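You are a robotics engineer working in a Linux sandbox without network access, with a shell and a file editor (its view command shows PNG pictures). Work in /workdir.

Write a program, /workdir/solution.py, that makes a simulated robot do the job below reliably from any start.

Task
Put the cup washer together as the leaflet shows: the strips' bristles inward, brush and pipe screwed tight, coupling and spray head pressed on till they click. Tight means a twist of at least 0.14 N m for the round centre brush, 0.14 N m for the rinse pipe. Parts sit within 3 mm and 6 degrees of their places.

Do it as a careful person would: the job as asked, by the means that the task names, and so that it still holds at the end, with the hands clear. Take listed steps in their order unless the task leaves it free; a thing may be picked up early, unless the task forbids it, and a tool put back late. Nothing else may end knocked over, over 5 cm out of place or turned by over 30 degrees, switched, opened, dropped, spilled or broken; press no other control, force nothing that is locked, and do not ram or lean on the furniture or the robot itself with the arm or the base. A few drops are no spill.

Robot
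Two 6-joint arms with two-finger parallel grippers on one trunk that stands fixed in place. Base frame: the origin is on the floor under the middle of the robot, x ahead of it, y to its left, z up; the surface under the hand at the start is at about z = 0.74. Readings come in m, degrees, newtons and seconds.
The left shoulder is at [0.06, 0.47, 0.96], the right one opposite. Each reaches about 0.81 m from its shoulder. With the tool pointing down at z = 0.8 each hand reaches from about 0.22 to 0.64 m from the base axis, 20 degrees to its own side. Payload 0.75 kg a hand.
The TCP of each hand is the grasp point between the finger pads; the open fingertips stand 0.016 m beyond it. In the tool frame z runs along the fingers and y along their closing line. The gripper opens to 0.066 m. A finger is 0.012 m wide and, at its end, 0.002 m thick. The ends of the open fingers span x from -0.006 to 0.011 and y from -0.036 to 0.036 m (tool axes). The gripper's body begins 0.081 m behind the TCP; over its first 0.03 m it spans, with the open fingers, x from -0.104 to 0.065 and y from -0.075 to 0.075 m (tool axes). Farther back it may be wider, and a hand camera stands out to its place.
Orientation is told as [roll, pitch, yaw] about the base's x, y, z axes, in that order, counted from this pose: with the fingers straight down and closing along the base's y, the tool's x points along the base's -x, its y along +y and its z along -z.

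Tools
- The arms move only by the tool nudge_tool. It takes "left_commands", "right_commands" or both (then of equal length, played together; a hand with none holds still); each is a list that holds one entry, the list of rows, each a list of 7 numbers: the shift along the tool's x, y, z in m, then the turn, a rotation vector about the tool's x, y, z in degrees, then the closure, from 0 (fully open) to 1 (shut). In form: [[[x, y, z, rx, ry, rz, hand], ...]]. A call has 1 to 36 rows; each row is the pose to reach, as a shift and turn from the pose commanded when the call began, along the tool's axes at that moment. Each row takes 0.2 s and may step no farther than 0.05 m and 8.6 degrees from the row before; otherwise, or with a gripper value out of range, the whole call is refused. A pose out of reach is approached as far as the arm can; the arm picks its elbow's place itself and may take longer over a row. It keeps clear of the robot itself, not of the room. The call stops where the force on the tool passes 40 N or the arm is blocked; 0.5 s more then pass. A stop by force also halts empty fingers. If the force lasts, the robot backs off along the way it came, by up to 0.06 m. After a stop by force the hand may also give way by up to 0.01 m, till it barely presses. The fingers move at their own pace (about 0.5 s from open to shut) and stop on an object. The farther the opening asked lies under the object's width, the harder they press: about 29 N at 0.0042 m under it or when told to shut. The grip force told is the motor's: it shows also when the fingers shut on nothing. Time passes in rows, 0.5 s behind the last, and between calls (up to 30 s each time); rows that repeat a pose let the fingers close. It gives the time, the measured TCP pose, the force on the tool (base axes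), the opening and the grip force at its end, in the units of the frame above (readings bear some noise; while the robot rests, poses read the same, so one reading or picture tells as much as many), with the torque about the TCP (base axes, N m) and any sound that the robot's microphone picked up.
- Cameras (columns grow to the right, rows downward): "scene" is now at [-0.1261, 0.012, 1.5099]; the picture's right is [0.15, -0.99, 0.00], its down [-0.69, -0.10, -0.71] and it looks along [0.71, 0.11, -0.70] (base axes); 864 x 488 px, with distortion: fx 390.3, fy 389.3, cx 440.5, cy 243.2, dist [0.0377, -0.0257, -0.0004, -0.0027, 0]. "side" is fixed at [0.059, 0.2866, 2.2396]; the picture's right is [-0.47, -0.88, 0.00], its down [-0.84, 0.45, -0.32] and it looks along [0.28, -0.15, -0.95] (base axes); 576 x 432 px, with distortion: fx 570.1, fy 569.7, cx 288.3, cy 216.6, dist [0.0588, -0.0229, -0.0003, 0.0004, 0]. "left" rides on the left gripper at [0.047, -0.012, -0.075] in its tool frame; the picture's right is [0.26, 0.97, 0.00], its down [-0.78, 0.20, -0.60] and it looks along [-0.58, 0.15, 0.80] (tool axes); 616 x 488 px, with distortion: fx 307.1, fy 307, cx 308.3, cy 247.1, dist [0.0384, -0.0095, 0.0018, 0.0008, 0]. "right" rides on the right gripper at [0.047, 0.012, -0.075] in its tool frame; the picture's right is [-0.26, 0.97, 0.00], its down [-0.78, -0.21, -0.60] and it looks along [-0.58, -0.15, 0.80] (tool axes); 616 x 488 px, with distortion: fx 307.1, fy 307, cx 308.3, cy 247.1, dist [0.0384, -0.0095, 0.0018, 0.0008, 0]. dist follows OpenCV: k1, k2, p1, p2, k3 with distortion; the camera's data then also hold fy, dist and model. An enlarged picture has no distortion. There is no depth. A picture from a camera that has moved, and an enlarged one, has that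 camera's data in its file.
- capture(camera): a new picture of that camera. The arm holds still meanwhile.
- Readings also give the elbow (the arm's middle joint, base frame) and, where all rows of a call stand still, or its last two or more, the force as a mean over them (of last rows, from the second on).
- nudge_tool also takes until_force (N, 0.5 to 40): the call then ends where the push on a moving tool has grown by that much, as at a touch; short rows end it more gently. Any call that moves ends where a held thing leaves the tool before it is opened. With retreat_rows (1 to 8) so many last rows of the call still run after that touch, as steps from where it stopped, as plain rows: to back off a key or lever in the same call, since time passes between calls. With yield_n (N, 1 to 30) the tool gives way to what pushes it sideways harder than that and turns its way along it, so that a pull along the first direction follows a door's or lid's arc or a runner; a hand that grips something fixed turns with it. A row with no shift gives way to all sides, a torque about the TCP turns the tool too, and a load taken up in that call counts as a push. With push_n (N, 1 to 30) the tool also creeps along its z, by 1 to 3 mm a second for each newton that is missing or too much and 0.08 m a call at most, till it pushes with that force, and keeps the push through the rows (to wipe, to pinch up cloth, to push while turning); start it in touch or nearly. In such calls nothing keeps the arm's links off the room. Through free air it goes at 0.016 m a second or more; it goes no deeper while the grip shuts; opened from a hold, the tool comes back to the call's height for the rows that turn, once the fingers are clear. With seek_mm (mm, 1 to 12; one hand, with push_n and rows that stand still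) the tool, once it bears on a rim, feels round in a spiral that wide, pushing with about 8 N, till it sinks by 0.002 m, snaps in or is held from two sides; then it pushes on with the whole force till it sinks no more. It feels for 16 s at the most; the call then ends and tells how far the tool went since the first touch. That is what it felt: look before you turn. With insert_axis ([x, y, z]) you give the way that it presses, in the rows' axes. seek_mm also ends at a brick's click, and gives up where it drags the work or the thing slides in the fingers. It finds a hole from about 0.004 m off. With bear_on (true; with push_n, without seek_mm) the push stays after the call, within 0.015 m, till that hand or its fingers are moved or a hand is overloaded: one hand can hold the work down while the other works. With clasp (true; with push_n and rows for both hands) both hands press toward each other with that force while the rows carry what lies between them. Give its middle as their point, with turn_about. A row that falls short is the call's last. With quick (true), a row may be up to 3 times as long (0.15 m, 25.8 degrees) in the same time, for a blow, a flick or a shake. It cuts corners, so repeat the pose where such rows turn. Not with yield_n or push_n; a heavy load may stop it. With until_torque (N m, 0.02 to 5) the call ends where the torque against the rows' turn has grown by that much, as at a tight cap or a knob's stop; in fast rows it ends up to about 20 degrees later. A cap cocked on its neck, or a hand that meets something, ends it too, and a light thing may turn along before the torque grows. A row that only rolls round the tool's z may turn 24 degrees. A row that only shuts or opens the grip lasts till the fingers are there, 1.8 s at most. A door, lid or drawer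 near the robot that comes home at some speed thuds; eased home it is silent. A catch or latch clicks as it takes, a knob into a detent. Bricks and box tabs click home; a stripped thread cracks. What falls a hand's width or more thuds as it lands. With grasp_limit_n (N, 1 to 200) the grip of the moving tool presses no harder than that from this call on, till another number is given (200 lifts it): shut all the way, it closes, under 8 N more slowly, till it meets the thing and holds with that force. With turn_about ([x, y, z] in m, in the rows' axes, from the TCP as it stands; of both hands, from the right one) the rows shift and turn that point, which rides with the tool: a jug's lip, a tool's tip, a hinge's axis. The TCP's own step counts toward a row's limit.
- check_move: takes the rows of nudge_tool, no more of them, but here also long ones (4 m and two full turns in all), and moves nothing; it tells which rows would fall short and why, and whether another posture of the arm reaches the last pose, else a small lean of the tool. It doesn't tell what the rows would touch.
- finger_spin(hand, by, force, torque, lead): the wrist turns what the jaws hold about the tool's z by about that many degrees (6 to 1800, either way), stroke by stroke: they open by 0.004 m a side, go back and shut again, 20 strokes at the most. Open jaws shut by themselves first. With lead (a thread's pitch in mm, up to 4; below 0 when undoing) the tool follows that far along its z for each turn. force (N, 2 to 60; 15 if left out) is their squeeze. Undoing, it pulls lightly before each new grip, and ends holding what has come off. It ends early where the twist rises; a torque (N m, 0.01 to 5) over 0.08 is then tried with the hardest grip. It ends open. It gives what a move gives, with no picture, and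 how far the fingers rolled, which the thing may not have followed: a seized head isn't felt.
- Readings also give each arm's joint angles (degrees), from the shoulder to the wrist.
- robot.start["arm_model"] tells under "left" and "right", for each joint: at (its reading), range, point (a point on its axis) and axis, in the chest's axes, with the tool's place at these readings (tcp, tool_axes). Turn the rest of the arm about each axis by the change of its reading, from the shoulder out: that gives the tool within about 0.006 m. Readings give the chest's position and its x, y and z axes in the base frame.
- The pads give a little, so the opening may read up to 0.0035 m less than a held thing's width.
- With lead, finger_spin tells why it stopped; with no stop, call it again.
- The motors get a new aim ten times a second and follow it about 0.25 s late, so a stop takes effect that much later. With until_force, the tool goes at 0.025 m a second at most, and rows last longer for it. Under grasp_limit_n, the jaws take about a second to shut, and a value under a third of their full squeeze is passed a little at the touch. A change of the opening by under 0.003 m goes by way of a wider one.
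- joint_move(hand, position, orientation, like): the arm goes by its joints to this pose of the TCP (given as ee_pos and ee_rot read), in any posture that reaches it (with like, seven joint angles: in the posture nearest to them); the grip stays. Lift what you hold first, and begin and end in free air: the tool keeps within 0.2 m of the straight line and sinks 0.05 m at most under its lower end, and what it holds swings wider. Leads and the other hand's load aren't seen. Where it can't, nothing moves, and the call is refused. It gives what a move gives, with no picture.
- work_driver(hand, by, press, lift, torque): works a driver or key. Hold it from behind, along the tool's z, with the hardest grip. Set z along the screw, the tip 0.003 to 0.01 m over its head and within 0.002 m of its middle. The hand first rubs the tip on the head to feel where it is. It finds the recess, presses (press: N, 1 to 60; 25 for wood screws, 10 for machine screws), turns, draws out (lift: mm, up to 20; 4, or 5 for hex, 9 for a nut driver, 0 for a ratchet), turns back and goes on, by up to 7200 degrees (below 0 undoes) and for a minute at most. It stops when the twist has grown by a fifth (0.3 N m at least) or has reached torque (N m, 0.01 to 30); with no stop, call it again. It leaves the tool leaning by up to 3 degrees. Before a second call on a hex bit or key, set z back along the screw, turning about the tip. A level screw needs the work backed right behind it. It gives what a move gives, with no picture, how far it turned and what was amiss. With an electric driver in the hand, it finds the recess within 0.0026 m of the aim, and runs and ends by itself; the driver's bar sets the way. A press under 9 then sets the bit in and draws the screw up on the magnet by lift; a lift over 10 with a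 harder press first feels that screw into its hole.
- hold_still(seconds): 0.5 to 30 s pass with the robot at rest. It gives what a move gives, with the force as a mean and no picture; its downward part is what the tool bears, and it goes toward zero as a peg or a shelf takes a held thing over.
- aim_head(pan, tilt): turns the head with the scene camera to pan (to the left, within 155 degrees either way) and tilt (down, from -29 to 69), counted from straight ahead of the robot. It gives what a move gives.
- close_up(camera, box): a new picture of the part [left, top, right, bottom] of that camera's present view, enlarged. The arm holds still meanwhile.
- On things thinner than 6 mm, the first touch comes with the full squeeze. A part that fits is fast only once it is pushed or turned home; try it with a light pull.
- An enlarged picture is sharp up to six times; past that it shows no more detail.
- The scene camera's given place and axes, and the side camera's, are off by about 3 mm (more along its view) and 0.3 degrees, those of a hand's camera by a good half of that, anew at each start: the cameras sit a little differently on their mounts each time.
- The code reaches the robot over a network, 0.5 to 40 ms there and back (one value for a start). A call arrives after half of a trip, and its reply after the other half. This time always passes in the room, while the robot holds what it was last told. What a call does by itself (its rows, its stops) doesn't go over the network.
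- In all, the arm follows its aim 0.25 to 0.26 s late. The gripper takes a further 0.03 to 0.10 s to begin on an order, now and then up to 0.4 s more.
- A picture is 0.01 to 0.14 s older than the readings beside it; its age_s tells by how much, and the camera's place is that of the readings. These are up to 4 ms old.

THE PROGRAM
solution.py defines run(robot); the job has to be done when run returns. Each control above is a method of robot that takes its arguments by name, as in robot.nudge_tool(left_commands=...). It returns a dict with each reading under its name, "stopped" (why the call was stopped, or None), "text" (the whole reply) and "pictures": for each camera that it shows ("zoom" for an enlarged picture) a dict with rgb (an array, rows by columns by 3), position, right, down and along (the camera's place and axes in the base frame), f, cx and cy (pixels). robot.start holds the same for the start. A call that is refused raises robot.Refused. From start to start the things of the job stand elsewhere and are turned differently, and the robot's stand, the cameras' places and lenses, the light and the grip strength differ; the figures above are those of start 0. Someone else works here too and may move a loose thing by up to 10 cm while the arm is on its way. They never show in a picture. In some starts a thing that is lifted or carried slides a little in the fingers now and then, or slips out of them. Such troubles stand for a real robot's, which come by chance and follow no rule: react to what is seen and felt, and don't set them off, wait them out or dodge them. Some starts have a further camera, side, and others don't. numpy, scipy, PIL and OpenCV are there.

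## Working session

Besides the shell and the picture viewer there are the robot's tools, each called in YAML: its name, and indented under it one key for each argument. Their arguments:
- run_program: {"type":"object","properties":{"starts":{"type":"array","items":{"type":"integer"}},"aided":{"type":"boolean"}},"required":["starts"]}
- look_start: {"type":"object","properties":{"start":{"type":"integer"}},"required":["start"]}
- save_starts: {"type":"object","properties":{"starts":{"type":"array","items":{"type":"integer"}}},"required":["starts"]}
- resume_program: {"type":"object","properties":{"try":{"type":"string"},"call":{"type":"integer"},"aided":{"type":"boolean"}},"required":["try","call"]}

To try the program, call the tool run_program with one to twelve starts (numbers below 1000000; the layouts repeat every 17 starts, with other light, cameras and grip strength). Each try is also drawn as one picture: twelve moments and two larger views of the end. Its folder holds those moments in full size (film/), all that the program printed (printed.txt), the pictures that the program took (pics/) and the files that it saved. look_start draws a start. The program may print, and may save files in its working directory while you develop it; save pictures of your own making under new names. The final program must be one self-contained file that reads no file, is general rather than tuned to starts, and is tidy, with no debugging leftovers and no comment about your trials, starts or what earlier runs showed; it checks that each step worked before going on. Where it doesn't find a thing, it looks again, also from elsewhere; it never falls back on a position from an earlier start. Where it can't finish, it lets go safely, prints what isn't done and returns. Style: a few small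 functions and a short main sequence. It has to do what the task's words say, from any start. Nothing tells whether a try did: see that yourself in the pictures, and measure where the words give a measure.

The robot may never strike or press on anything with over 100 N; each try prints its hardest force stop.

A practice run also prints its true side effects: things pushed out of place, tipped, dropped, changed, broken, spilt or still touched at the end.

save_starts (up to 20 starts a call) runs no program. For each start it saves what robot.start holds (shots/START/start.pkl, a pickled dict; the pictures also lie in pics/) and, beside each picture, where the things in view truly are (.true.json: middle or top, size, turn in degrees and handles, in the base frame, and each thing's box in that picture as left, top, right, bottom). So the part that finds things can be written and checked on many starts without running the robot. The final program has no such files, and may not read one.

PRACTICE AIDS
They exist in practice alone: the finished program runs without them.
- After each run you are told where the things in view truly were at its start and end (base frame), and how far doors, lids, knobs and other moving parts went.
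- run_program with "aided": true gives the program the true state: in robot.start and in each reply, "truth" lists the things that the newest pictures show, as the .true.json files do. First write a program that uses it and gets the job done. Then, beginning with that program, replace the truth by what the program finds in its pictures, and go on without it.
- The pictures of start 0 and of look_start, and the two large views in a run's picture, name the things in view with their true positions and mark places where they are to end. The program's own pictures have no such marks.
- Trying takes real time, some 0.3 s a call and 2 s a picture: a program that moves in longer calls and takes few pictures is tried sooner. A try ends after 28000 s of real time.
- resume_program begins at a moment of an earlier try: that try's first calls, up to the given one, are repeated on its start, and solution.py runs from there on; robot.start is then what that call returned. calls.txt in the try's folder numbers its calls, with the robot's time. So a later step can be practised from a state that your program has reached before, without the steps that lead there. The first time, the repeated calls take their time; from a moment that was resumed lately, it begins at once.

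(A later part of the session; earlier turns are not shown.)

```bash
cd /workdir && cat dev/90_main.py dev/75_tow.py
```

```text
# ---------------------------------------------------------------- the job

ATTEMPTS = 8


def share_out_strips(cell):
    """Give each loose strip the channel that lets the arm do all of them most easily."""
    strips = [part for part in cell.loose() if part.name == "strip" and part.pose is not None]

    def ease(strip, seat):
        side, grasps = nearest_side(strip.pose[:3, 3]), np.array([grasp for grasp, *_ in strip.grasps()])
        ends = (strip.pose, shift(z=0.035) @ strip.pose, cell.rig.washer @ seat, shift(z=0.135) @ cell.rig.washer @ seat)
        return np.min([leeway(side, end @ grasps) for end in ends], 0).max()

    seats = [strip.seat for strip in strips]
    table = np.array([[ease(strip, seat) for seat in seats] for strip in strips])
    order = max(itertools.permutations(range(len(strips))), key=lambda order: sorted(table[range(len(strips)), order]))
    for strip, channel in zip(strips, order):
        strip.seat = seats[channel]


def fetch(cell, part):
    """Pick a part up so that the same hand can seat it; where none can, set it down handier or bring the washer nearer."""
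    if part.pose is None:
        raise Trouble(f"the {part.name} is not seen")
    for attempt in range(6):
        bring_near(cell, part)
        if part.name == "strip":
            share_out_strips(cell)
        if hold := hold_to_carry(cell, part, cell.seat(part), (part.kind.mouth + part.kind.shaft + 12) * MM):
            note("hold", part.name, hold.arm.side, round(np.degrees(np.arccos(-hold.grasp[2, 2]))), hold.width)
            pick(cell, hold)
            return hold
        if attempt % 2 > part.fallen or not move_aside(cell, part, [washer_place(cell)]):
            cell.want_nearer()
    forget(cell, part)
    raise Trouble(f"no hand can bring the {part.name} to its seat")


def seat(cell, part):
    """Put a part in its seat, press it on if it is one that clicks, and see that it stays there."""
    hold, clicked = cell.held() or fetch(cell, part), False
    try:
        insert(cell, hold)
        clicked = part.name in CLICKING and press_home(hold)
    except Trouble:
        if hold.firm or norm((hold.pose - cell.seat(part))[:2, 3]) > 0.01:
            raise
    let_go(hold)
    place = part.seat @ hold.spin
    sits = clicked or inspect(cell, part, place, (hold.arm.side, cell.other(hold.arm).side, "scene"))
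    park_both(cell)
    if not (sits or inspect(cell, part, place, ("scene",))):
        raise Trouble(f"the {part.name} does not sit in its place")
    part.seated, part.done = True, clicked or not part.kind.home


def mount(cell, part):
    """One step of the leaflet."""
    note("STEP", part.name)
    if not part.seated:
        seat(cell, part)
    if not part.done:
        bring_near(cell, part)
        fasten(cell, part)
        park_both(cell)
    part.seat, part.done, cell.caution = shift(z=-part.kind.home * MM) @ part.seat, True, 0.0
    if part.name == "pipe":
        cell.rig.shape = WASHER_WITH_PIPE


def clear_hands(cell, keep=lambda part: False):
    """Take both hands home; a part that is still held goes back where it came from, unless it is to be kept."""
    for arm in cell.arms.values():
        arm.relax()
        if not arm.hold or arm.width < 0.003:
            arm.hold = None
            arm.grip(max(arm.width + GAPE / 2, 0.02) if arm.closure == 1 else arm.width)
    park_both(cell)
    hold = cell.held()
    if hold and not (hold.firm and keep(hold.part)):
        set_down(hold, hold.origin)
    for arm in cell.arms.values():
        arm.reset(shift(z=0.04 * bool(arm.hold)) @ arm.home)


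def set_up(cell):
    """Find the washer, calibrate both arms on it and find the parts."""
    for arm in cell.arms.values():
        arm.reset(arm.home)
    find_washer(cell)
    for arm in cell.arms.values():
        lookout(cell, arm, cell.rig.washer[:3, 3])
    survey(cell)


def persist(cell, step, *arguments):
    """Do a step; after any trouble clear the hands, look round and try again. Tells whether it was done."""
    for attempt in range(ATTEMPTS):
        try:
            if attempt:
                clear_hands(cell, keep=lambda part: part.kind.stand and part in arguments)
                survey(cell, fallen=True)
            step(cell, *arguments)
            return True
        except (Trouble, cell.robot.Refused) as trouble:
            print("Trouble:", trouble)
    return False


def mount_all(cell):
    while part := next((part for part in cell.parts if not part.done), None):
        if not persist(cell, mount, part):
            return False
    return True


def review(cell):
    """Look again at the parts that only lie in their seats; one that later steps have disturbed is to be done again."""
    for part in cell.parts:
        if part.name in ("cage", "sieve", "ring") and not inspect(cell, part, part.seat, ("scene",)):
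            part.seated = part.done = part.pose is None or misfit(cell, part, part.seat) < 1.5


def run(robot):
    cell = Cell(robot)
    if persist(cell, set_up) and mount_all(cell) and persist(cell, review) and mount_all(cell):
        print("The cup washer is put together.")
        return
    try:
        clear_hands(cell)
    except (Trouble, robot.Refused) as trouble:
        print("The hands could not be cleared:", trouble)
    print("Not done:", ", ".join(part.name for part in cell.parts if not part.done))


# ---------------------------------------------------------------- sliding the washer within reach

SPANS = {  # how far a seat may be from the shoulder that brings its part, and from the nearer shoulder
    "cage": (1, 0.65), "sieve": (1, 0.65), "coupling": (1, 0.61), "brush": (0.68, 0.555), "strip": (0.52, 1),
    "ring": (0.6, 1), "pipe": (0.63, 0.555), "sleeve": (1, 0.585), "rest": (1, 0.585), "head": (1, 0.585),
}
SLACK = 0.012
HALF_PLATE = 0.148 + 0.08j
DRAG_CENTRE, GYRATION = -0.01, 0.11  # of the friction under the washer
WAYS = 0.02 * np.exp(2j * np.pi * np.arange(24) / 24)
OUTLINE = np.concatenate([np.linspace(a, b, 7, endpoint=False) for a, b in itertools.pairwise(
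    (HALF_PLATE, -HALF_PLATE.conjugate(), -HALF_PLATE, HALF_PLATE.conjugate(), HALF_PLATE))])


def flat(point):
    """A point of the table as a complex number; a place of the washer is two such, its origin and its x axis."""
    return point[..., 0] + 1j * point[..., 1]


def plate_gap(origin, axis, points):
    local = (points - origin) / axis
    return np.hypot((abs(local.real) - HALF_PLATE.real).clip(0), (abs(local.imag) - HALF_PLATE.imag).clip(0))


def span(origin, axis, part, side):
    """How far a part's seat is from a shoulder, and somewhat farther if the pot stands between them."""
    seat, pot = flat(part.seat[:3, 3]), complex(*POT) * MM
    way = (flat(SHOULDER[side]) - origin) / axis - seat
    if abs(seat - pot) < 0.06:
        return abs(way + seat - pot)
    return abs(way) + 0.08 * np.clip(2 * np.cos(np.angle(way / (pot - seat))) - 0.8, 0, 1)


def overreach(part, origin, axis, caution):
    """By how much places of the washer put a part's seat too far from the shoulders, or the pot too near the part.

    With caution, a part is no longer to be handed over by way of the table.
    """
    spans, (bring, work) = {side: span(origin, axis, part, side) for side in SHOULDER}, SPANS[part.name]
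    over = np.minimum(*spans.values()) - work
    if part.pose is not None and not part.seated:
        side, place = nearest_side(part.pose[:3, 3]), flat(part.pose[:3, 3])
        way = flat(SHOULDER[side]) - place
        wrist = place + way / abs(way) * np.clip(abs(way) - 0.56, 0, 0.13)
        crowding = 0.12 - abs(origin + axis * complex(*POT) * MM - wrist) - bool(part.kind.stand)
        over = np.maximum(np.maximum(over, crowding), spans[side] - (min(bring, 0.66) if caution else bring))
    return over + caution


def hardship(cell, origin, axis):
    """How badly places of the washer suit the next step and, less so, the later ones."""
    steps = {part.name: part for part in cell.parts if not part.done}.values()
    overs = [overreach(part, origin, axis, cell.caution * (k == 0)).clip(0) for k, part in enumerate(steps)]
    return sum((2 * over + 0.25 * (over > SLACK / 2)) * (1 if k else 4) for k, over in enumerate(overs))


@dataclass
class Tow:
    """A series of pulls on the washer."""
    score: float
    effort: float
    trail: list  # the washer's places along the way
    legs: list  # the hitch of each pull and the place where it ends
    struck: np.ndarray  # which of the loose parts stand in the way


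def room_at(cell, points):
    rows, columns = (((axis - first) / PITCH).round().astype(int).clip(0, size - 1) for axis, first, size in
                     zip((points.real, points.imag), GRID[0, 0], GRID.shape))
    return cell.room[rows, columns]


def pulls(origin, axis, hitch):
    """The places, step by step, of the washer as it trails a hitch that is pulled in each of the ways."""
    places = [(origin + 0 * WAYS, axis + 0 * WAYS)]
    for _ in range(6):
        origin, axis = places[-1]
        lever = axis * (hitch - DRAG_CENTRE)
        turned = axis * np.exp(1j * (lever.conj() * WAYS).imag / (GYRATION ** 2 + abs(lever) ** 2))
        places.append((origin + WAYS + (axis - turned) * hitch, turned))
    return np.swapaxes(places, 0, 1)


def longer_tows(cell, tow, hitch, parts):
    """The tows that add one pull by this hitch."""
    origins, axes = pulls(*tow.trail[-1], flat(hitch.seat[:3, 3]))
    room = room_at(cell, origins[..., None] + axes[..., None] * OUTLINE)
    reach = np.min([np.maximum.accumulate(span(origins, axes, hitch, side)) for side in SHOULDER], 0)
    able = np.logical_and.accumulate((room >= np.minimum(room[0] - 0.003, 0.018).clip(min(room[0].min(), 0.008))).all(-1)) & (reach < 0.7)
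    gaps = plate_gap(origins[..., None], axes[..., None], flat(np.array([part.pose[:3, 3] for part in parts]).reshape(-1, 3)))
    needs = np.minimum(np.array([part.radius + 0.022 for part in parts]), gaps[0] - 0.002)
    struck = np.logical_or.accumulate(gaps < needs) | tow.struck
    efforts = tow.effort + (0.3 if hitch.name in CLICKING else 0.08) + 0.02 * np.arange(len(origins))[:, None] + (reach - 0.6).clip(0)
    scores = efforts + struck @ np.array([5 if part.kind.stand else 0.1 + part.radius for part in parts]) + hardship(cell, origins, axes)
    for step, way in np.argwhere(able[1:]) + (1, 0):
        trail = list(zip(origins[1:step + 1, way], axes[1:step + 1, way]))
        yield Tow(scores[step, way], efforts[step, way], tow.trail + trail, tow.legs + [(hitch, trail[-1])], struck[step, way])


def hitches(cell):
    """What the washer can be pulled by, with the parts that are on it by now."""
    seated, done = {part.name for part in cell.parts if part.seated}, {part.name for part in cell.parts if part.done}
    usable = {"socket": True, "boss": "pipe" not in seated, "nipple": "coupling" not in seated, "coupling": "coupling" in done}
    return [cell.fixture(name) for name in usable if usable[name]]


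def washer_place(cell):
    return flat(cell.rig.washer[:3, 3]), flat(cell.rig.washer[:3, 0])


def is_barred(cell, hitch, place):
    return any(name == hitch.name and norm(np.subtract(place, other) * (1, 0.15)) < 0.04 for name, other in cell.barred)


def plan_tow(cell, parts):
    """The best tow, by a beam search; it has no legs if none is worth it."""
    place = washer_place(cell)
    best = Tow(hardship(cell, *place), 0, [place], [], np.zeros(len(parts), bool))
    beam, usable = [best], hitches(cell)
    for _ in range(8):
        tows = [longer for tow in beam if tow.effort + 0.1 < best.score for hitch in usable
                if not is_barred(cell, hitch, tow.trail[-1]) for longer in longer_tows(cell, tow, hitch, parts)]
        distinct = {}
        for tow in sorted(tows, key=lambda tow: tow.score):
            origin, axis = tow.trail[-1]
            distinct.setdefault((round(origin.real / 0.03), round(origin.imag / 0.03), round(np.angle(axis) / 0.2)), tow)
        beam = list(distinct.values())[:80]
        best = min([best, *beam[:1]], key=lambda tow: tow.score)
    return best


def drag(arm, motion, lift):
    """Lead the hand through a level motion in short stretches, lifting by some newtons and pulling as hard as it takes."""
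    start = arm.pose
    way = gap(start, motion @ start)
    count, force = int(norm(way[:3]) / 0.021) + 1, 8 * unit(way[:3])
    for stretch in range(1, count + 4):
        goal = twist(way * min(stretch / count, 1), start[:3, 3]) @ start
        arm.line(goal, 0.007, force + lift * UP)
        short = (goal - arm.pose)[:3, 3] * (1, 1, 0)
        note("dragged", gap(goal, arm.pose), force, arm.width)
        if stretch >= count and short @ unit(way[:3]) < 0.005 or arm.width < 0.005:
            return
        force = force + 250 * short
        force *= min(25 / norm(force), 1)


def tow_by(cell, hitch, place):
    """Slide the washer to a place by a hitch. Tells whether a hand could take hold of it for that."""
    origin, axis = place
    goal = shift(origin.real, origin.imag, cell.rig.washer[2, 3]) @ turn(z=np.angle(axis, deg=True))
    motion = goal @ inv(cell.rig.washer)
    hold = hold_to_move(cell, hitch, motion, cell.on_table())
    if hold:
        take(cell, hold)
        on_washer, hold.arm.clicked = inv(cell.rig.washer) @ hold.pose, True
        with contextlib.suppress(Trouble):
            drag(hold.arm, motion, -4 if hitch.name in CLICKING else 2)
        cell.rig.place_washer(hold.pose @ inv(on_washer))
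        if not press_home(hold):
            next(part for part in cell.parts if part.name == "coupling").done = False
        let_go(hold)
        park(hold.arm)
        hold.arm.reset(hold.arm.home)
        find_washer(cell)
        note("towed", gap(goal, cell.rig.washer))
    return bool(hold)


def free_places(cell, part, resting, trail):
    """Poses for a part on the open table, clear of the washer's trail, that suit both its taker and its mounter."""
    corners = part.shape.corners(resting)
    middle, spots = flat(corners.mean(0)), flat(GRID[::3, ::3]).ravel()
    radius = abs(flat(corners) - middle).max()
    gaps = [room_at(cell, spots) + 0.008, *(plate_gap(*place, spots) for place in trail)]
    gaps += [abs(spots[:, None] - flat(other.shape.corners(other.pose))).min(1) for other in cell.loose()
             if other is not part and other.pose is not None]
    spare, (origin, axis) = np.min(gaps, 0) - radius - 0.028, trail[-1]
    mounter = min(SHOULDER, key=lambda side: span(origin, axis, part, side))
    taker, mounter = (abs(spots - flat(SHOULDER[side])) for side in (nearest_side(part.pose[:3, 3]), mounter))
    cost = 2 * (taker - 0.56).clip(0) + 4 * (mounter - 0.55).clip(0) - 2 * spare.clip(None, 0.03)
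    cost = np.where((spare > 0) & (np.minimum(taker, mounter) > 0.27), cost + 0.3 * abs(spots - flat(part.pose[:3, 3])), np.inf)
    for _ in range(5):
        if cost.min() < np.inf:
            best = spots[cost.argmin()]
            cost[abs(spots - best) < 0.05] = np.inf
            yield shift((best - middle).real, (best - middle).imag, TABLE) @ resting


def handier_poses(part):
    """How to set a part down: upright if it can stand, else lying with its top toward the robot, or away from it."""
    if part.name not in ("strip", "brush"):
        yield np.eye(4)
    if part.fallen and part.name in FALLEN:
        outward = bearing(part.pose[:3, 3] - SHOULDER[nearest_side(part.pose[:3, 3])])
        lying = grounded(part, part.pose if part.pose[2, 2] > -0.7 else turn(y=90))
        for yaw in (180, 0):
            yield turn(z=outward + yaw - bearing(lying[:3, 2])) @ lying


def move_aside(cell, part, trail):
    """Put a loose part out of the way and handier. Tells whether a hand could."""
    for resting in handier_poses(part):
        for goal in free_places(cell, part, resting, trail):
            if hold := hold_to_carry(cell, part, goal):
                note("aside", part.name, hold.arm.side, goal[:2, 3], goal[:3, 2])
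                pick(cell, hold)
                set_down(hold, goal @ hold.spin)
                return True
    return False


def bring_near(cell, part):
    """Slide the washer till the hands can reach a part's seat, first clearing loose parts out of its way."""
    cell.barred = []
    for _ in range(16):
        if overreach(part, *washer_place(cell), cell.caution) < SLACK:
            return
        parts = [loose for loose in cell.loose() if loose.pose is not None]
        tow = plan_tow(cell, parts)
        note("plan", round(tow.score, 2), [hitch.name for hitch, _ in tow.legs], len(tow.trail), [p.name for p, s in zip(parts, tow.struck) if s])
        if not tow.legs:
            return
        if tow.struck.any():
            if not move_aside(cell, parts[tow.struck.argmax()], tow.trail):
                raise Trouble("a part is in the washer's way")
        elif not tow_by(cell, *tow.legs[0]):
            cell.barred.append((tow.legs[0][0].name, tow.trail[0]))
```

```bash
cd /workdir && cat dev/50_plan.py
```

```text
# ---------------------------------------------------------------- the parts, and how to hold them

ALOFT = TABLE + 0.22
REACH = 0.596
GAPE = 0.016
PAD = np.array([0.003, 0, 0.007])  # the middle between the pads, in the tool's frame


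@dataclass
class Kind:
    """How a kind of part is held and where it goes, in millimetres."""
    width: float  # between the fingers
    tips: float  # height of the fingertips on the part
    seat: tuple  # its foot in the washer's frame, when it is set down
    mouth: float = 0  # how far above that it begins to slide in
    shaft: float = 0  # how far it must come straight down before its mouth
    home: float = 0  # how much deeper it is pressed or screwed
    folds: int = 24  # how often it looks the same in one turn
    stand: float = 0  # how high above the table it is kept at first


KINDS = {
    "cage": Kind(24, 19, (*CAGE, DECK), 12),
    "sieve": Kind(12, 11.5, (*SIEVE, DECK), 8),
    "coupling": Kind(28, 4, (*NIPPLE, 41), 17, home=1),
    "brush": Kind(26, 128, (*POT, 46), 10.5, 100, home=6, stand=16),
    "strip": Kind(24, 123, (*POT, DECK), 118, folds=1, stand=16),
    "ring": Kind(21, 12, (*POT, 146), 8, 20),
    "pipe": Kind(14, 85, (*STUD, 52), 7, home=6, stand=16),
    "sleeve": Kind(24, 6, (*STUD, 68), 103),
    "rest": Kind(26, 3.5, (*STUD, 94), 77, folds=4),
    "head": Kind(24, 3.5, (*STUD, 160), 11, home=3),
    "nut": Kind(26, 4, (*STUD, 46)),
    "socket": Kind(31, 3.5, (*CAGE, DECK)),
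    "boss": Kind(25.6, 3.5, (*STUD, DECK)),
    "nipple": Kind(14.2, 11, (*NIPPLE, DECK)),
}
LEAFLET = ["cage", "sieve", "coupling", "brush", *["strip"] * 4, "ring", "pipe", "sleeve", "rest", "head"]


class Part:
    """A part is first loose, then seated, and done once it needs no more pressing or screwing."""

    def __init__(self, name, channel=0):
        self.name, self.kind, self.shape = name, KINDS[name], SHAPES[name]
        self.seat = shift(*MM * np.array(self.kind.seat))
        if name == "strip":
            self.seat = self.seat @ turn(z=45 + 90 * channel) @ shift(x=0.0542) @ turn(z=180)
        self.pose, self.stand, self.seated, self.done = None, None, False, False
        self.spins = np.array([turn(z=360 * k / self.kind.folds) for k in range(self.kind.folds)])
        self.radius = norm(self.shape.corners()[:, :2]).max()

    @property
    def fallen(self):
        return self.pose[2, 2] < 0.7

    def grasps(self):
        """The TCP poses on the part, each with its strain and the width that it spans."""
        headings = {"strip": (0, 90, 180, 270), "rest": (45,), "ring": (90, 270)}.get(self.name, (0,))
        at = np.array([0.058 if self.name == "ring" else 0, 0, self.kind.tips * MM])
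        tilts = range(-35, 36, 5) if self.name == "strip" else [*range(-50, 61, 10), 45]
        for heading in headings:
            width = MM * (6 if self.name == "strip" and heading % 180 else self.kind.width)
            if self.fallen:
                for tilt, back in itertools.product([*range(-140, -30, 10), *range(40, 150, 10)], (0, 3, 6, 9)):
                    yield tool_at(at + 0.006 * UP, heading, tilt) @ shift(*-PAD - back * MM * UP), abs(tilt) / 2 + 5 * back, width
            else:
                yield from ((pinch(at, heading, tilt), abs(tilt - 5), width) for tilt in tilts)


@dataclass
class Hold:
    """A part in a hand: grasp is the TCP's pose on the part, spin the part's turn where it is put."""
    arm: Arm
    part: Part
    grasp: np.ndarray
    width: float
    spin: np.ndarray
    origin: np.ndarray = None  # where it was picked up

    @property
    def pose(self):
        return self.arm.pose @ inv(self.grasp)

    @property
    def load(self):
        """How far the part may hang below the TCP."""
        return self.grasp[2, 3]

    @property
    def firm(self):
        return abs(self.arm.width + 0.0015 - self.width) < 0.004


class Cell:
    """The robot and all that is known of the things on the table."""

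    def __init__(self, robot):
        self.robot = robot
        self.arms = {side: Arm(robot, side) for side in SHOULDER}
        self.rig = Rig(robot, self.arms)
        self.parts = [Part(name, k) for k, name in enumerate(LEAFLET)]
        self.room, self.table = None, np.zeros(GRID.shape[:2], bool)
        self.decoys = []  # the names and poses of parts that a closer look did not confirm
        self.barred = []  # the names of hitches that no hand could take, each with the washer's place at that time
        self.caution = 0.0  # how much nearer than usual the washer is wanted for the present step

    def want_nearer(self):
        self.caution = min(self.caution + 0.02, 0.08)

    def other(self, arm):
        return next(other for other in self.arms.values() if other is not arm)

    def held(self):
        return next((arm.hold for arm in self.arms.values() if arm.hold), None)

    def loose(self):
        return [part for part in self.parts if not part.seated]

    def seat(self, part):
        return self.rig.washer @ part.seat

    def fixture(self, name):
        """Something that is fast on the washer, as a part to take hold of."""
        part = Part(name)
        part.pose, part.done = self.seat(part), True
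        return part

    def on_table(self, but=None):
        """The loose parts and the stands as (shape, pose) pairs."""
        stands = [part.stand for part in self.parts if part.stand]
        return [(part.shape, part.pose) for part in self.loose() if part is not but and part.pose is not None] + stands

    def bodies(self, but=None):
        return [(part.shape, self.seat(part)) for part in self.parts if part.seated and part is not but] + self.on_table(but)

    def solids(self, but=None):
        return [(WASHER, self.rig.washer), *self.bodies(but)]

    def hands(self, but=None):
        return [(hand_shape(arm.width, BODY_BOXES), arm.pose) for side, arm in self.arms.items() if side != but]


def pinch(point, heading, tilt):
    """The TCP pose whose pads lie on the vertical through a point, with their lowest corner as high as the point."""
    pose = tool_at(point, heading, tilt) @ shift(*-PAD)
    return shift(z=point[2] - apply(pose, [(0, 0, 0.016), (0.008, 0, 0.016)])[:, 2].min()) @ pose


def block_points(low, high):
    """Points about a centimetre apart on the faces of a box (millimetres)."""
    points = np.array(list(itertools.product(*(np.linspace(a, b, int(2 + (b - a) / 14)) for a, b in zip(low, high)))))
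    return points[((points == low) | (points == high)).any(1)]


BODY = MM * np.vstack([block_points(*corners) for corners in BODY_BOXES])


def hand_points(opening):
    """Points on the hand in the tool's frame, and the margin that each is to keep."""
    tips = [(0, 0, 16), (8, 0, 16), (0, 2, 16), (8, 2, 16)]
    finger = np.linspace(tips, [(-28, 3, -52), (29, 3, -52), (-28, 28, -52), (29, 28, -52)], 10).reshape(-1, 3) * MM
    points = np.vstack([finger + (0, opening / 2, 0), finger * (1, -1, 1) - (0, opening / 2, 0), BODY])
    return points, np.interp(points[:, 2], (-0.08, 0.016), (0.008, 0.0018))


def clearance(poses, points, margins, bodies):
    """By how many times their margins (up to three) the points keep off the table and the bodies, for each pose."""
    points = points @ np.swapaxes(poses[:, :3, :3], 1, 2) + poses[:, None, :3, 3]
    nearest, lowest, highest = points[..., 2] - TABLE, points.min((0, 1)), points.max((0, 1))
    for shape, pose in (PLATFORM, *bodies):
        corners = shape.corners(pose)
        low, high = corners.min(0) - 0.025, corners.max(0) + 0.025
        if (low < highest).all() and (high > lowest).all():
            close = ((points > low) & (points < high)).all(-1)
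            nearest[close] = np.minimum(nearest[close], shape.distance(apply(inv(pose), points[close])))
    return np.minimum(nearest / margins, 3).min(1)


def raised(side, poses, height):
    """The poses so much higher, and drawn toward the shoulder as far as the arm's length and the wrist's bend demand."""
    poses = shift(z=height) @ poses
    wrist = poses[..., :3, 3] - HAND * poses[..., :3, 2] - SHOULDER[side]
    inward, span = unit(wrist[..., :2]), norm(wrist[..., :2])[..., None]
    poses[..., :2, 3] -= inward * (span - np.sqrt(REACH ** 2 - wrist[..., 2:] ** 2)).clip(0)
    for _ in range(12):
        bent = inverse(side, poses)[..., 4:5] > HIGHEST[4] - 0.1
        if not bent.any():
            break
        poses[..., :2, 3] -= 0.008 * inward * bent
    return poses


def heights(pose, load):
    """The steps of height from a pose to where the hand, with a load that hangs so far below it, clears everything."""
    climb = max(ALOFT + load - pose[2, 3], 0.02)
    return np.linspace(0, climb, int(climb / 0.025) + 2)


def comfort(side, poses, straight, opening, bodies, load):
    """How good it is to come down to each pose, straight for the last stretch; -inf where it can't be done."""
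    slack = np.minimum(leeway(side, poses), leeway(side, shift(z=straight) @ poses))
    room, able, hand = np.full(len(poses), 3.0), slack > 0, hand_points(opening)
    for height in heights(poses[0], load):
        if able.any():
            above = raised(side, poses[able], height)
            room[able] = np.minimum(room[able], clearance(above, *hand, bodies)) * (leeway(side, above) > 0)
            able &= room > 1
    return np.where(able, np.minimum(slack, 15) / 5 + room - np.abs(inverse(side, poses)[:, 3]) / 60, -np.inf)


def pull(cell, part):
    """How far a part must be drawn straight up to come free of its stand or seat."""
    in_seat = norm((part.pose - cell.seat(part))[:2, 3]) < 0.015
    return MM * (part.kind.mouth + part.kind.shaft if in_seat else 1.3 * part.kind.stand) + 0.015


def takes(cell, part, straight):
    """The holds by which a part can be taken, each with a score for every spin of the part."""
    for arm, (grasp, strain, width) in itertools.product(cell.arms.values(), part.grasps()):
        poses = part.pose @ part.spins @ grasp
        scores = comfort(arm.side, poses, straight, width + GAPE, cell.solids(part), grasp[2, 3]) - strain / 12
        if scores.max() > -np.inf:
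            yield Hold(arm, part, grasp, width, np.eye(4)), scores


def best_hold(options):
    """The hold of the best (score, hold, spin) option, with its part turned by that spin; or None."""
    score, hold, spin = max(options, key=lambda option: option[0], default=(-np.inf, None, None))
    if score > -np.inf:
        hold.part.pose = hold.part.pose @ spin
        return hold
    return None


def hold_to_carry(cell, part, goal, straight=0.015):
    """The best way for one hand to take a part and bring it down on goal; or None."""
    options = []
    for hold, scores in takes(cell, part, pull(cell, part)):
        poses = goal @ part.spins @ hold.grasp
        ends = comfort(hold.arm.side, poses, straight, hold.width + GAPE / 2, cell.solids(part), hold.load)
        hold.spin = part.spins[ends.argmax()]
        options.append((scores.max() + ends.max(), hold, part.spins[scores.argmax()]))
    return best_hold(options)


def hold_to_move(cell, part, motion=np.eye(4), staying=()):
    """The best way for one hand to take a part and lead it through a level motion, past the staying bodies; or None."""
    options = []
    for hold, scores in takes(cell, part, 0.02):
        side, starts = hold.arm.side, part.pose @ part.spins @ hold.grasp
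        ends = comfort(side, motion @ starts, 0.02, hold.width + GAPE / 2, staying, 0.0)
        roll = np.abs(inverse(side, motion @ starts) - inverse(side, starts)).max(1)
        scores = np.where((leeway(side, motion @ starts) > 1) & (roll < 120), scores + ends, -np.inf)
        options.append((scores.max(), hold, part.spins[scores.argmax()]))
    return best_hold(options)


# ---------------------------------------------------------------- moving about

def rise(arm, load=0.0):
    arm.follow([inverse(arm.side, raised(arm.side, arm.pose, height)) for height in heights(arm.pose, load)[1:]])


def swing(arm, goal):
    """The joint angles that lead to a pose, on a way that sinks no lower than its ends."""
    floor, end = min(arm.pose[2, 3], goal[2, 3]), inverse(arm.side, goal)
    start = arm.read + arm.offset
    poses = [forward(arm.side, q) for q in np.linspace(start, end, int(np.abs(end - start).max() / 15) + 2)[1:]]
    return [inverse(arm.side, raised(arm.side, pose, max(floor - pose[2, 3], 0))) for pose in poses]


def come_over(arm, goal, load=0.0):
    """Swing over a pose and come down to it."""
    top, *descent = [raised(arm.side, goal, height) for height in heights(goal, load)[::-1]]
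    arm.follow(swing(arm, top) + [inverse(arm.side, pose) for pose in descent])


def park(arm):
    """Take the hand, with whatever it holds, out of the head camera's way."""
    load = arm.hold.load if arm.hold else 0.0
    if arm.pose[2, 3] < ALOFT + load - 0.005:
        rise(arm, load)
    if norm((arm.pose - arm.home)[:2, 3]) > 0.02:
        arm.follow(swing(arm, shift(z=max(ALOFT + load - arm.home[2, 3], 0)) @ arm.home))


def park_both(cell):
    for arm in sorted(cell.arms.values(), key=lambda arm: -arm.pose[2, 3]):
        park(arm)
```

```bash
cd /workdir && cat dev/60_skills.py
```

```text
# ---------------------------------------------------------------- picking up and putting down

def forget(cell, part):
    """Give up the place at which a loose part was thought to be."""
    cell.decoys.append((part.name, part.pose))
    part.pose = part.stand = None


def spot(cell, part, side, reach):
    """Find a loose part anew with a hand's camera, within about reach millimetres."""
    view = cell.rig.look(side, around(part.shape, part.pose, reach * MM + 0.01), least=0.5)
    found = search(part.shape, part.pose, view, *loose_doubt(part, part.pose, reach), cell.solids(part))
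    note("spot", view, part.shape, found.pose, found.share, gap(part.pose, found.pose))
    if found.share < (SEEN if part.name == "brush" else 0.5):
        forget(cell, part)
        raise Trouble(f"the {part.name} is not where it was seen")
    part.pose = right_way_round(part, found.pose, view)
    if part.pose is not found.pose:
        raise Trouble(f"the {part.name} faces the other way")


def spot_on_washer(cell, part, side, reach):
    """Find the washer anew with a hand's camera, and with it something that is on it."""
    rig, on_washer = cell.rig, inv(cell.rig.washer) @ part.pose
    rig.doubt(0.1 * reach * MM)
    if not rig.lock(rig.look(side), cell.bodies()):
        raise Trouble("the washer is not where it was seen")
    part.pose = rig.washer @ on_washer


def take(cell, hold, limit=200):
    """Bring the open fingers round the part, guided by the hand's camera, and shut them."""
    arm, part = hold.arm, hold.part
    arm.closure = 1 - (hold.width + GAPE) / OPENING
    top = part.shape.corners(part.pose)[:, 2].max() - apply(part.pose @ hold.grasp, (0.004, 0, 0.016))[2]
    come_over(arm, raised(arm.side, part.pose @ hold.grasp, top + 0.02))
    for reach in (10, 3, 3):
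        before = part.pose
        (spot_on_washer if part.done else spot)(cell, part, arm.side, reach)
        if reach < 10 and norm(((part.pose - before) @ hold.grasp)[:2, 3]) < 0.002:
            break
        arm.settle(raised(arm.side, part.pose @ hold.grasp, min(top + 0.002, 0.05)), 0.002)
    if arm.settle(part.pose @ hold.grasp, 0.0013, 6) > 0.003:
        raise Trouble(f"the fingers do not get round the {part.name}")
    hold.grasp, arm.clicked = inv(part.pose) @ arm.pose, False
    arm.grip(0, limit)
    note("took", arm.side, part.name, arm.width, hold.width)
    if not hold.firm:
        if not (part.seated or part.done):
            forget(cell, part)
        raise Trouble(f"the fingers missed the {part.name}")


def pick(cell, hold):
    arm, part, draw = hold.arm, hold.part, pull(cell, hold.part)
    take(cell, hold)
    arm.hold, hold.origin, part.pose = hold, part.pose, None
    arm.line(raised(arm.side, arm.pose, draw), 0.008)
    rise(arm, hold.load)


def slide(arm, goal):
    """Lower the hand to a pose, giving way sideways, or till what it holds goes no deeper. Returns the height that is left."""
    step, force = 0.008, 0
    while (height := arm.pose[2, 3] - goal[2, 3]) > 0.001 and force < 10:
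        goal, step = shift(*(arm.pose - goal)[:2, 3] / 2) @ goal, min(step, height)
        arm.line(shift(z=height - step) @ goal, 0.007, push=-force * UP)
        sunk = height - (arm.pose[2, 3] - goal[2, 3])
        note("slid", round(height * 1e3, 1), round(step * 1e3, 1), force, round(sunk * 1e3, 1))
        force, step = force + 3 * (sunk < step / 2), np.clip(2 * sunk, 0.003, 0.025)
    return height


def let_go(hold):
    """Open the fingers without a jolt and draw them off a little."""
    arm = hold.arm
    arm.relax()
    arm.grip(hold.width + GAPE / 2)
    arm.hold = None
    arm.line(raised(arm.side, arm.pose, 0.025))


def set_down(hold, pose):
    arm, goal = hold.arm, pose @ hold.grasp
    come_over(arm, raised(arm.side, goal, 0.03), hold.load)
    arm.settle(shift(z=0.006 + hold.part.kind.stand * MM) @ goal)
    slide(arm, shift(z=-0.002) @ goal)
    let_go(hold)
    hold.part.pose = pose
    park(arm)


# ---------------------------------------------------------------- putting a part in its seat

def watch(cell, hold, rank):
    """Bring the other hand to where its camera sees the held part and its seat from the side; rank 0 is the best place."""
    arm, rig, foot, options = cell.other(hold.arm), cell.rig, hold.pose[:3, 3], []
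    lens, held, others = rig.lenses[arm.side], (hold.part.shape, hold.pose), cell.hands(arm.side) + cell.bodies()
    sightline = bearing(foot - (hold.arm.pose @ rig.mounts[hold.arm.side])[:3, 3])
    for aside, distance, tilt in itertools.product(range(-45, 46, 15), (0.28, 0.36), (10, 25, 40)):
        heading = bearing(foot - SHOULDER[arm.side]) + aside
        pose = tool_at((*foot[:2], ALOFT + 0.03), heading, 0) @ shift(x=distance) @ turn(y=-tilt)
        apart = norm(apply(hold.arm.pose, np.outer((0, -0.1, -0.2), UP))[:, None] - apply(pose, np.outer((0, -0.1), UP))).min()
        if leeway(arm.side, pose) > 3 and apart > 0.24 and pose[0, 3] > 0.16:
            lens.pose = pose @ rig.mounts[arm.side]
            part_edges = visible_edges(*held, lens, [(rig.shape, rig.washer), *others])[0]
            seat_edges = visible_edges(rig.shape, rig.washer, lens, [held, *others])[0]
            seen = np.sqrt(len(part_edges) * (norm(seat_edges - foot) < 0.07).sum())
            options.append((seen * abs(np.sin(np.radians(heading - sightline))) * (1 + tilt / 200) / distance ** 0.5, pose))
    if options:
        arm.follow(swing(arm, sorted(options, key=lambda option: -option[0])[rank % len(options)][1]))


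def is_missing(part, pose, view, others):
    """Whether the washer's blue shows where the part should."""
    marks = apply(pose, MM * np.vstack(list(MARKS[part.name].values())))
    blue = is_blue(sample(view.blurred(1.0), view.project(marks)[None]))[0][view.shows(marks, others)]
    return 2 * blue.sum() > len(blue)


def refine(cell, part, pose, doubt, pivot, cameras):
    """Fit a part near the washer in one camera after another. Returns its pose and whether any of them saw it."""
    rig, on_washer, seen = cell.rig, inv(cell.rig.washer) @ pose, False
    for name in cameras:
        view = rig.look(name, around(part.shape, rig.washer @ on_washer, 0.05), 0.17 if name == "scene" else 0.25)
        others = cell.hands(name) + cell.bodies(part)
        if rig.lock(view, [(part.shape, rig.washer @ on_washer), *others]):
            others.append((rig.shape, rig.washer))
            found = search(part.shape, rig.washer @ on_washer, view, doubt, pivot, others)
            note("refine", view, part.shape, found.pose, found.share, gap(rig.washer @ on_washer, found.pose), "BLUE" * int(is_missing(part, found.pose, view, others)))
            if found.share > SEEN and not is_missing(part, found.pose, view, others):
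                on_washer, doubt, seen = inv(rig.washer) @ found.pose, found.doubt + doubt_of([0.3] * 3 + [0.1] * 3), True
    return rig.washer @ on_washer, seen


def in_fingers(hold, view, hand):
    """Fit the held part in its own hand's view, allowing for more of a slide if it does not fit at once."""
    skew, fits = 3 if hold.part.name == "ring" else 1, []
    for scale in (1, 3):
        doubt = doubt_of([2.5 * scale, 1.5, 2.5 * scale, skew, 2 * scale, 1.5], hand[:3, :3])
        fits.append(search(hold.part.shape, hand @ inv(hold.grasp), view, doubt, hand[:3, 3]))
        if fits[0].share > 0.5:
            break
    found = max(fits, key=lambda result: result.share)
    note("held", view, hold.part.shape, found.pose, found.share, gap(hand @ inv(hold.grasp), found.pose))
    if found.share < SEEN or not hold.firm:
        raise Trouble(f"the {hold.part.name} is not seen in the fingers")
    return found


def sight(cell, hold):
    """Measure the held part against the washer, with the cameras of both hands and of the head. Returns its pose."""
    arm, part, rig = hold.arm, hold.part, cell.rig
    near = rig.look(arm.side, np.vstack([around(part.shape, shift(z=z) @ hold.pose, 0.04) for z in (0, -0.03)]), least=0.6)
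    hand = near.pose @ inv(rig.camera_in_hand(arm.side))
    found = in_fingers(hold, near, hand)
    in_camera, pivot = inv(near.pose) @ found.pose, hand[:3, 3]
    rig.doubt(0.001)
    locked = rig.lock(near, [(part.shape, found.pose), *cell.bodies()])
    camera = inv(rig.washer) @ near.pose
    doubt = 4 * (found.doubt + repivot(near.doubt, pivot - near.pose[:3, 3])) + doubt_of([0.4] * 3 + [0.2] * 3)
    pose, seen = refine(cell, part, near.pose @ in_camera, doubt, pivot, (cell.other(arm).side, "scene"))
    if not (locked or seen):
        raise Trouble("the washer is not where it was seen")
    hold.grasp = inv(pose) @ rig.washer @ camera @ inv(rig.camera_in_hand(arm.side))
    note("=", inv(cell.seat(part)) @ pose)
    return pose


def line_up(cell, hold, height):
    """Hover with the part so high over its seat. Returns the hand's pose that would seat it."""
    for leniency in (1, 1, 1.3, 1.7, 2):
        pose = sight(cell, hold)
        seat = cell.seat(hold.part) @ hold.spin
        seated, error = seat @ inv(pose) @ hold.arm.pose, gap(pose, shift(z=height) @ seat)
        if norm(error[:3] * (1, 1, 0.7)) < 0.004 * leniency and norm(error[3:]) < 1.5 * leniency:
            return seated
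        if leeway(hold.arm.side, shift(z=height) @ seated) < -3:
            break
        hold.arm.settle(shift(z=height) @ seated)
    raise Trouble(f"the {hold.part.name} can't be lined up with its seat")


def enter(hold, seated):
    """Lower the part gently into the mouth of its seat. Tells whether it went in."""
    arm, mouth = hold.arm, shift(z=hold.part.kind.mouth * MM) @ seated
    arm.settle(shift(z=0.003) @ mouth, 0.0008, 6)
    arm.line(shift(z=-0.002) @ mouth, 0.002, NO_PUSH)
    for force in (2, 4, 6):
        if arm.pose[2, 3] > mouth[2, 3] - 0.004:
            arm.press(force, 0.002)
    note("entered", gap(mouth, arm.pose))
    return arm.pose[2, 3] < mouth[2, 3] - 0.003


def in_channel(cell, hold):
    """Whether a strip that has gone down a little is in its channel, and not beside it."""
    error = inv(cell.seat(hold.part)) @ sight(cell, hold)
    return norm(error[:2, 3]) < 0.004


def insert(cell, hold):
    """Bring the held part over its seat, line it up and slide it in, feeling round the measured place if need be."""
    arm, part = hold.arm, hold.part
    hover = (part.kind.mouth + part.kind.shaft + 5) * MM
    find_washer(cell)
    come_over(arm, raised(arm.side, cell.seat(part) @ hold.spin @ hold.grasp, hover + 0.02), hold.load)
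    for attempt in range(12):
        if attempt % 3 == 0:
            watch(cell, hold, attempt)
            aim = line_up(cell, hold, hover)
        seated = shift(*0.0006 * np.sqrt(max(attempt - 1, 0)) * turn(z=137.5 * attempt)[:3, 0]) @ aim
        if part.kind.shaft:
            arm.settle(shift(z=hover) @ seated)
        if enter(hold, seated) and (part.name != "strip" or in_channel(cell, hold)) and slide(arm, seated) < 0.015:
            return
        arm.line(shift(z=hover) @ seated, push=NO_PUSH)
    raise Trouble(f"the {part.name} does not go in")


def misfit(cell, part, seat):
    """How far the part is from a pose in the washer's frame, as a share of what is allowed."""
    error = inv(cell.rig.washer @ seat) @ part.pose
    turned = abs(wrap(bearing(error[:3, 0]), 360 / part.kind.folds)) * (part.kind.folds < 24)
    point = part.kind.tips * MM * UP
    return max(norm(apply(error, point) - point) / 0.003, np.degrees(np.arccos(min(error[2, 2], 1))) / 5, turned / 5)


def inspect(cell, part, seat, cameras):
    """Measure a part that was let go, and tell whether it sits at this pose in the washer's frame."""
    cell.rig.doubt(0.001)
    pose = cell.rig.washer @ seat
    doubt = doubt_of([2, 2, 4, 3, 3, 4 * (part.kind.folds < 24)])
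    pose, seen = refine(cell, part, pose, doubt, part.shape.corners(pose).mean(0), cameras)
    part.pose = pose if seen else None
    note("inspected", inv(cell.rig.washer @ seat) @ pose, seen and round(misfit(cell, part, seat), 2))
    return seen and misfit(cell, part, seat) < 1
```

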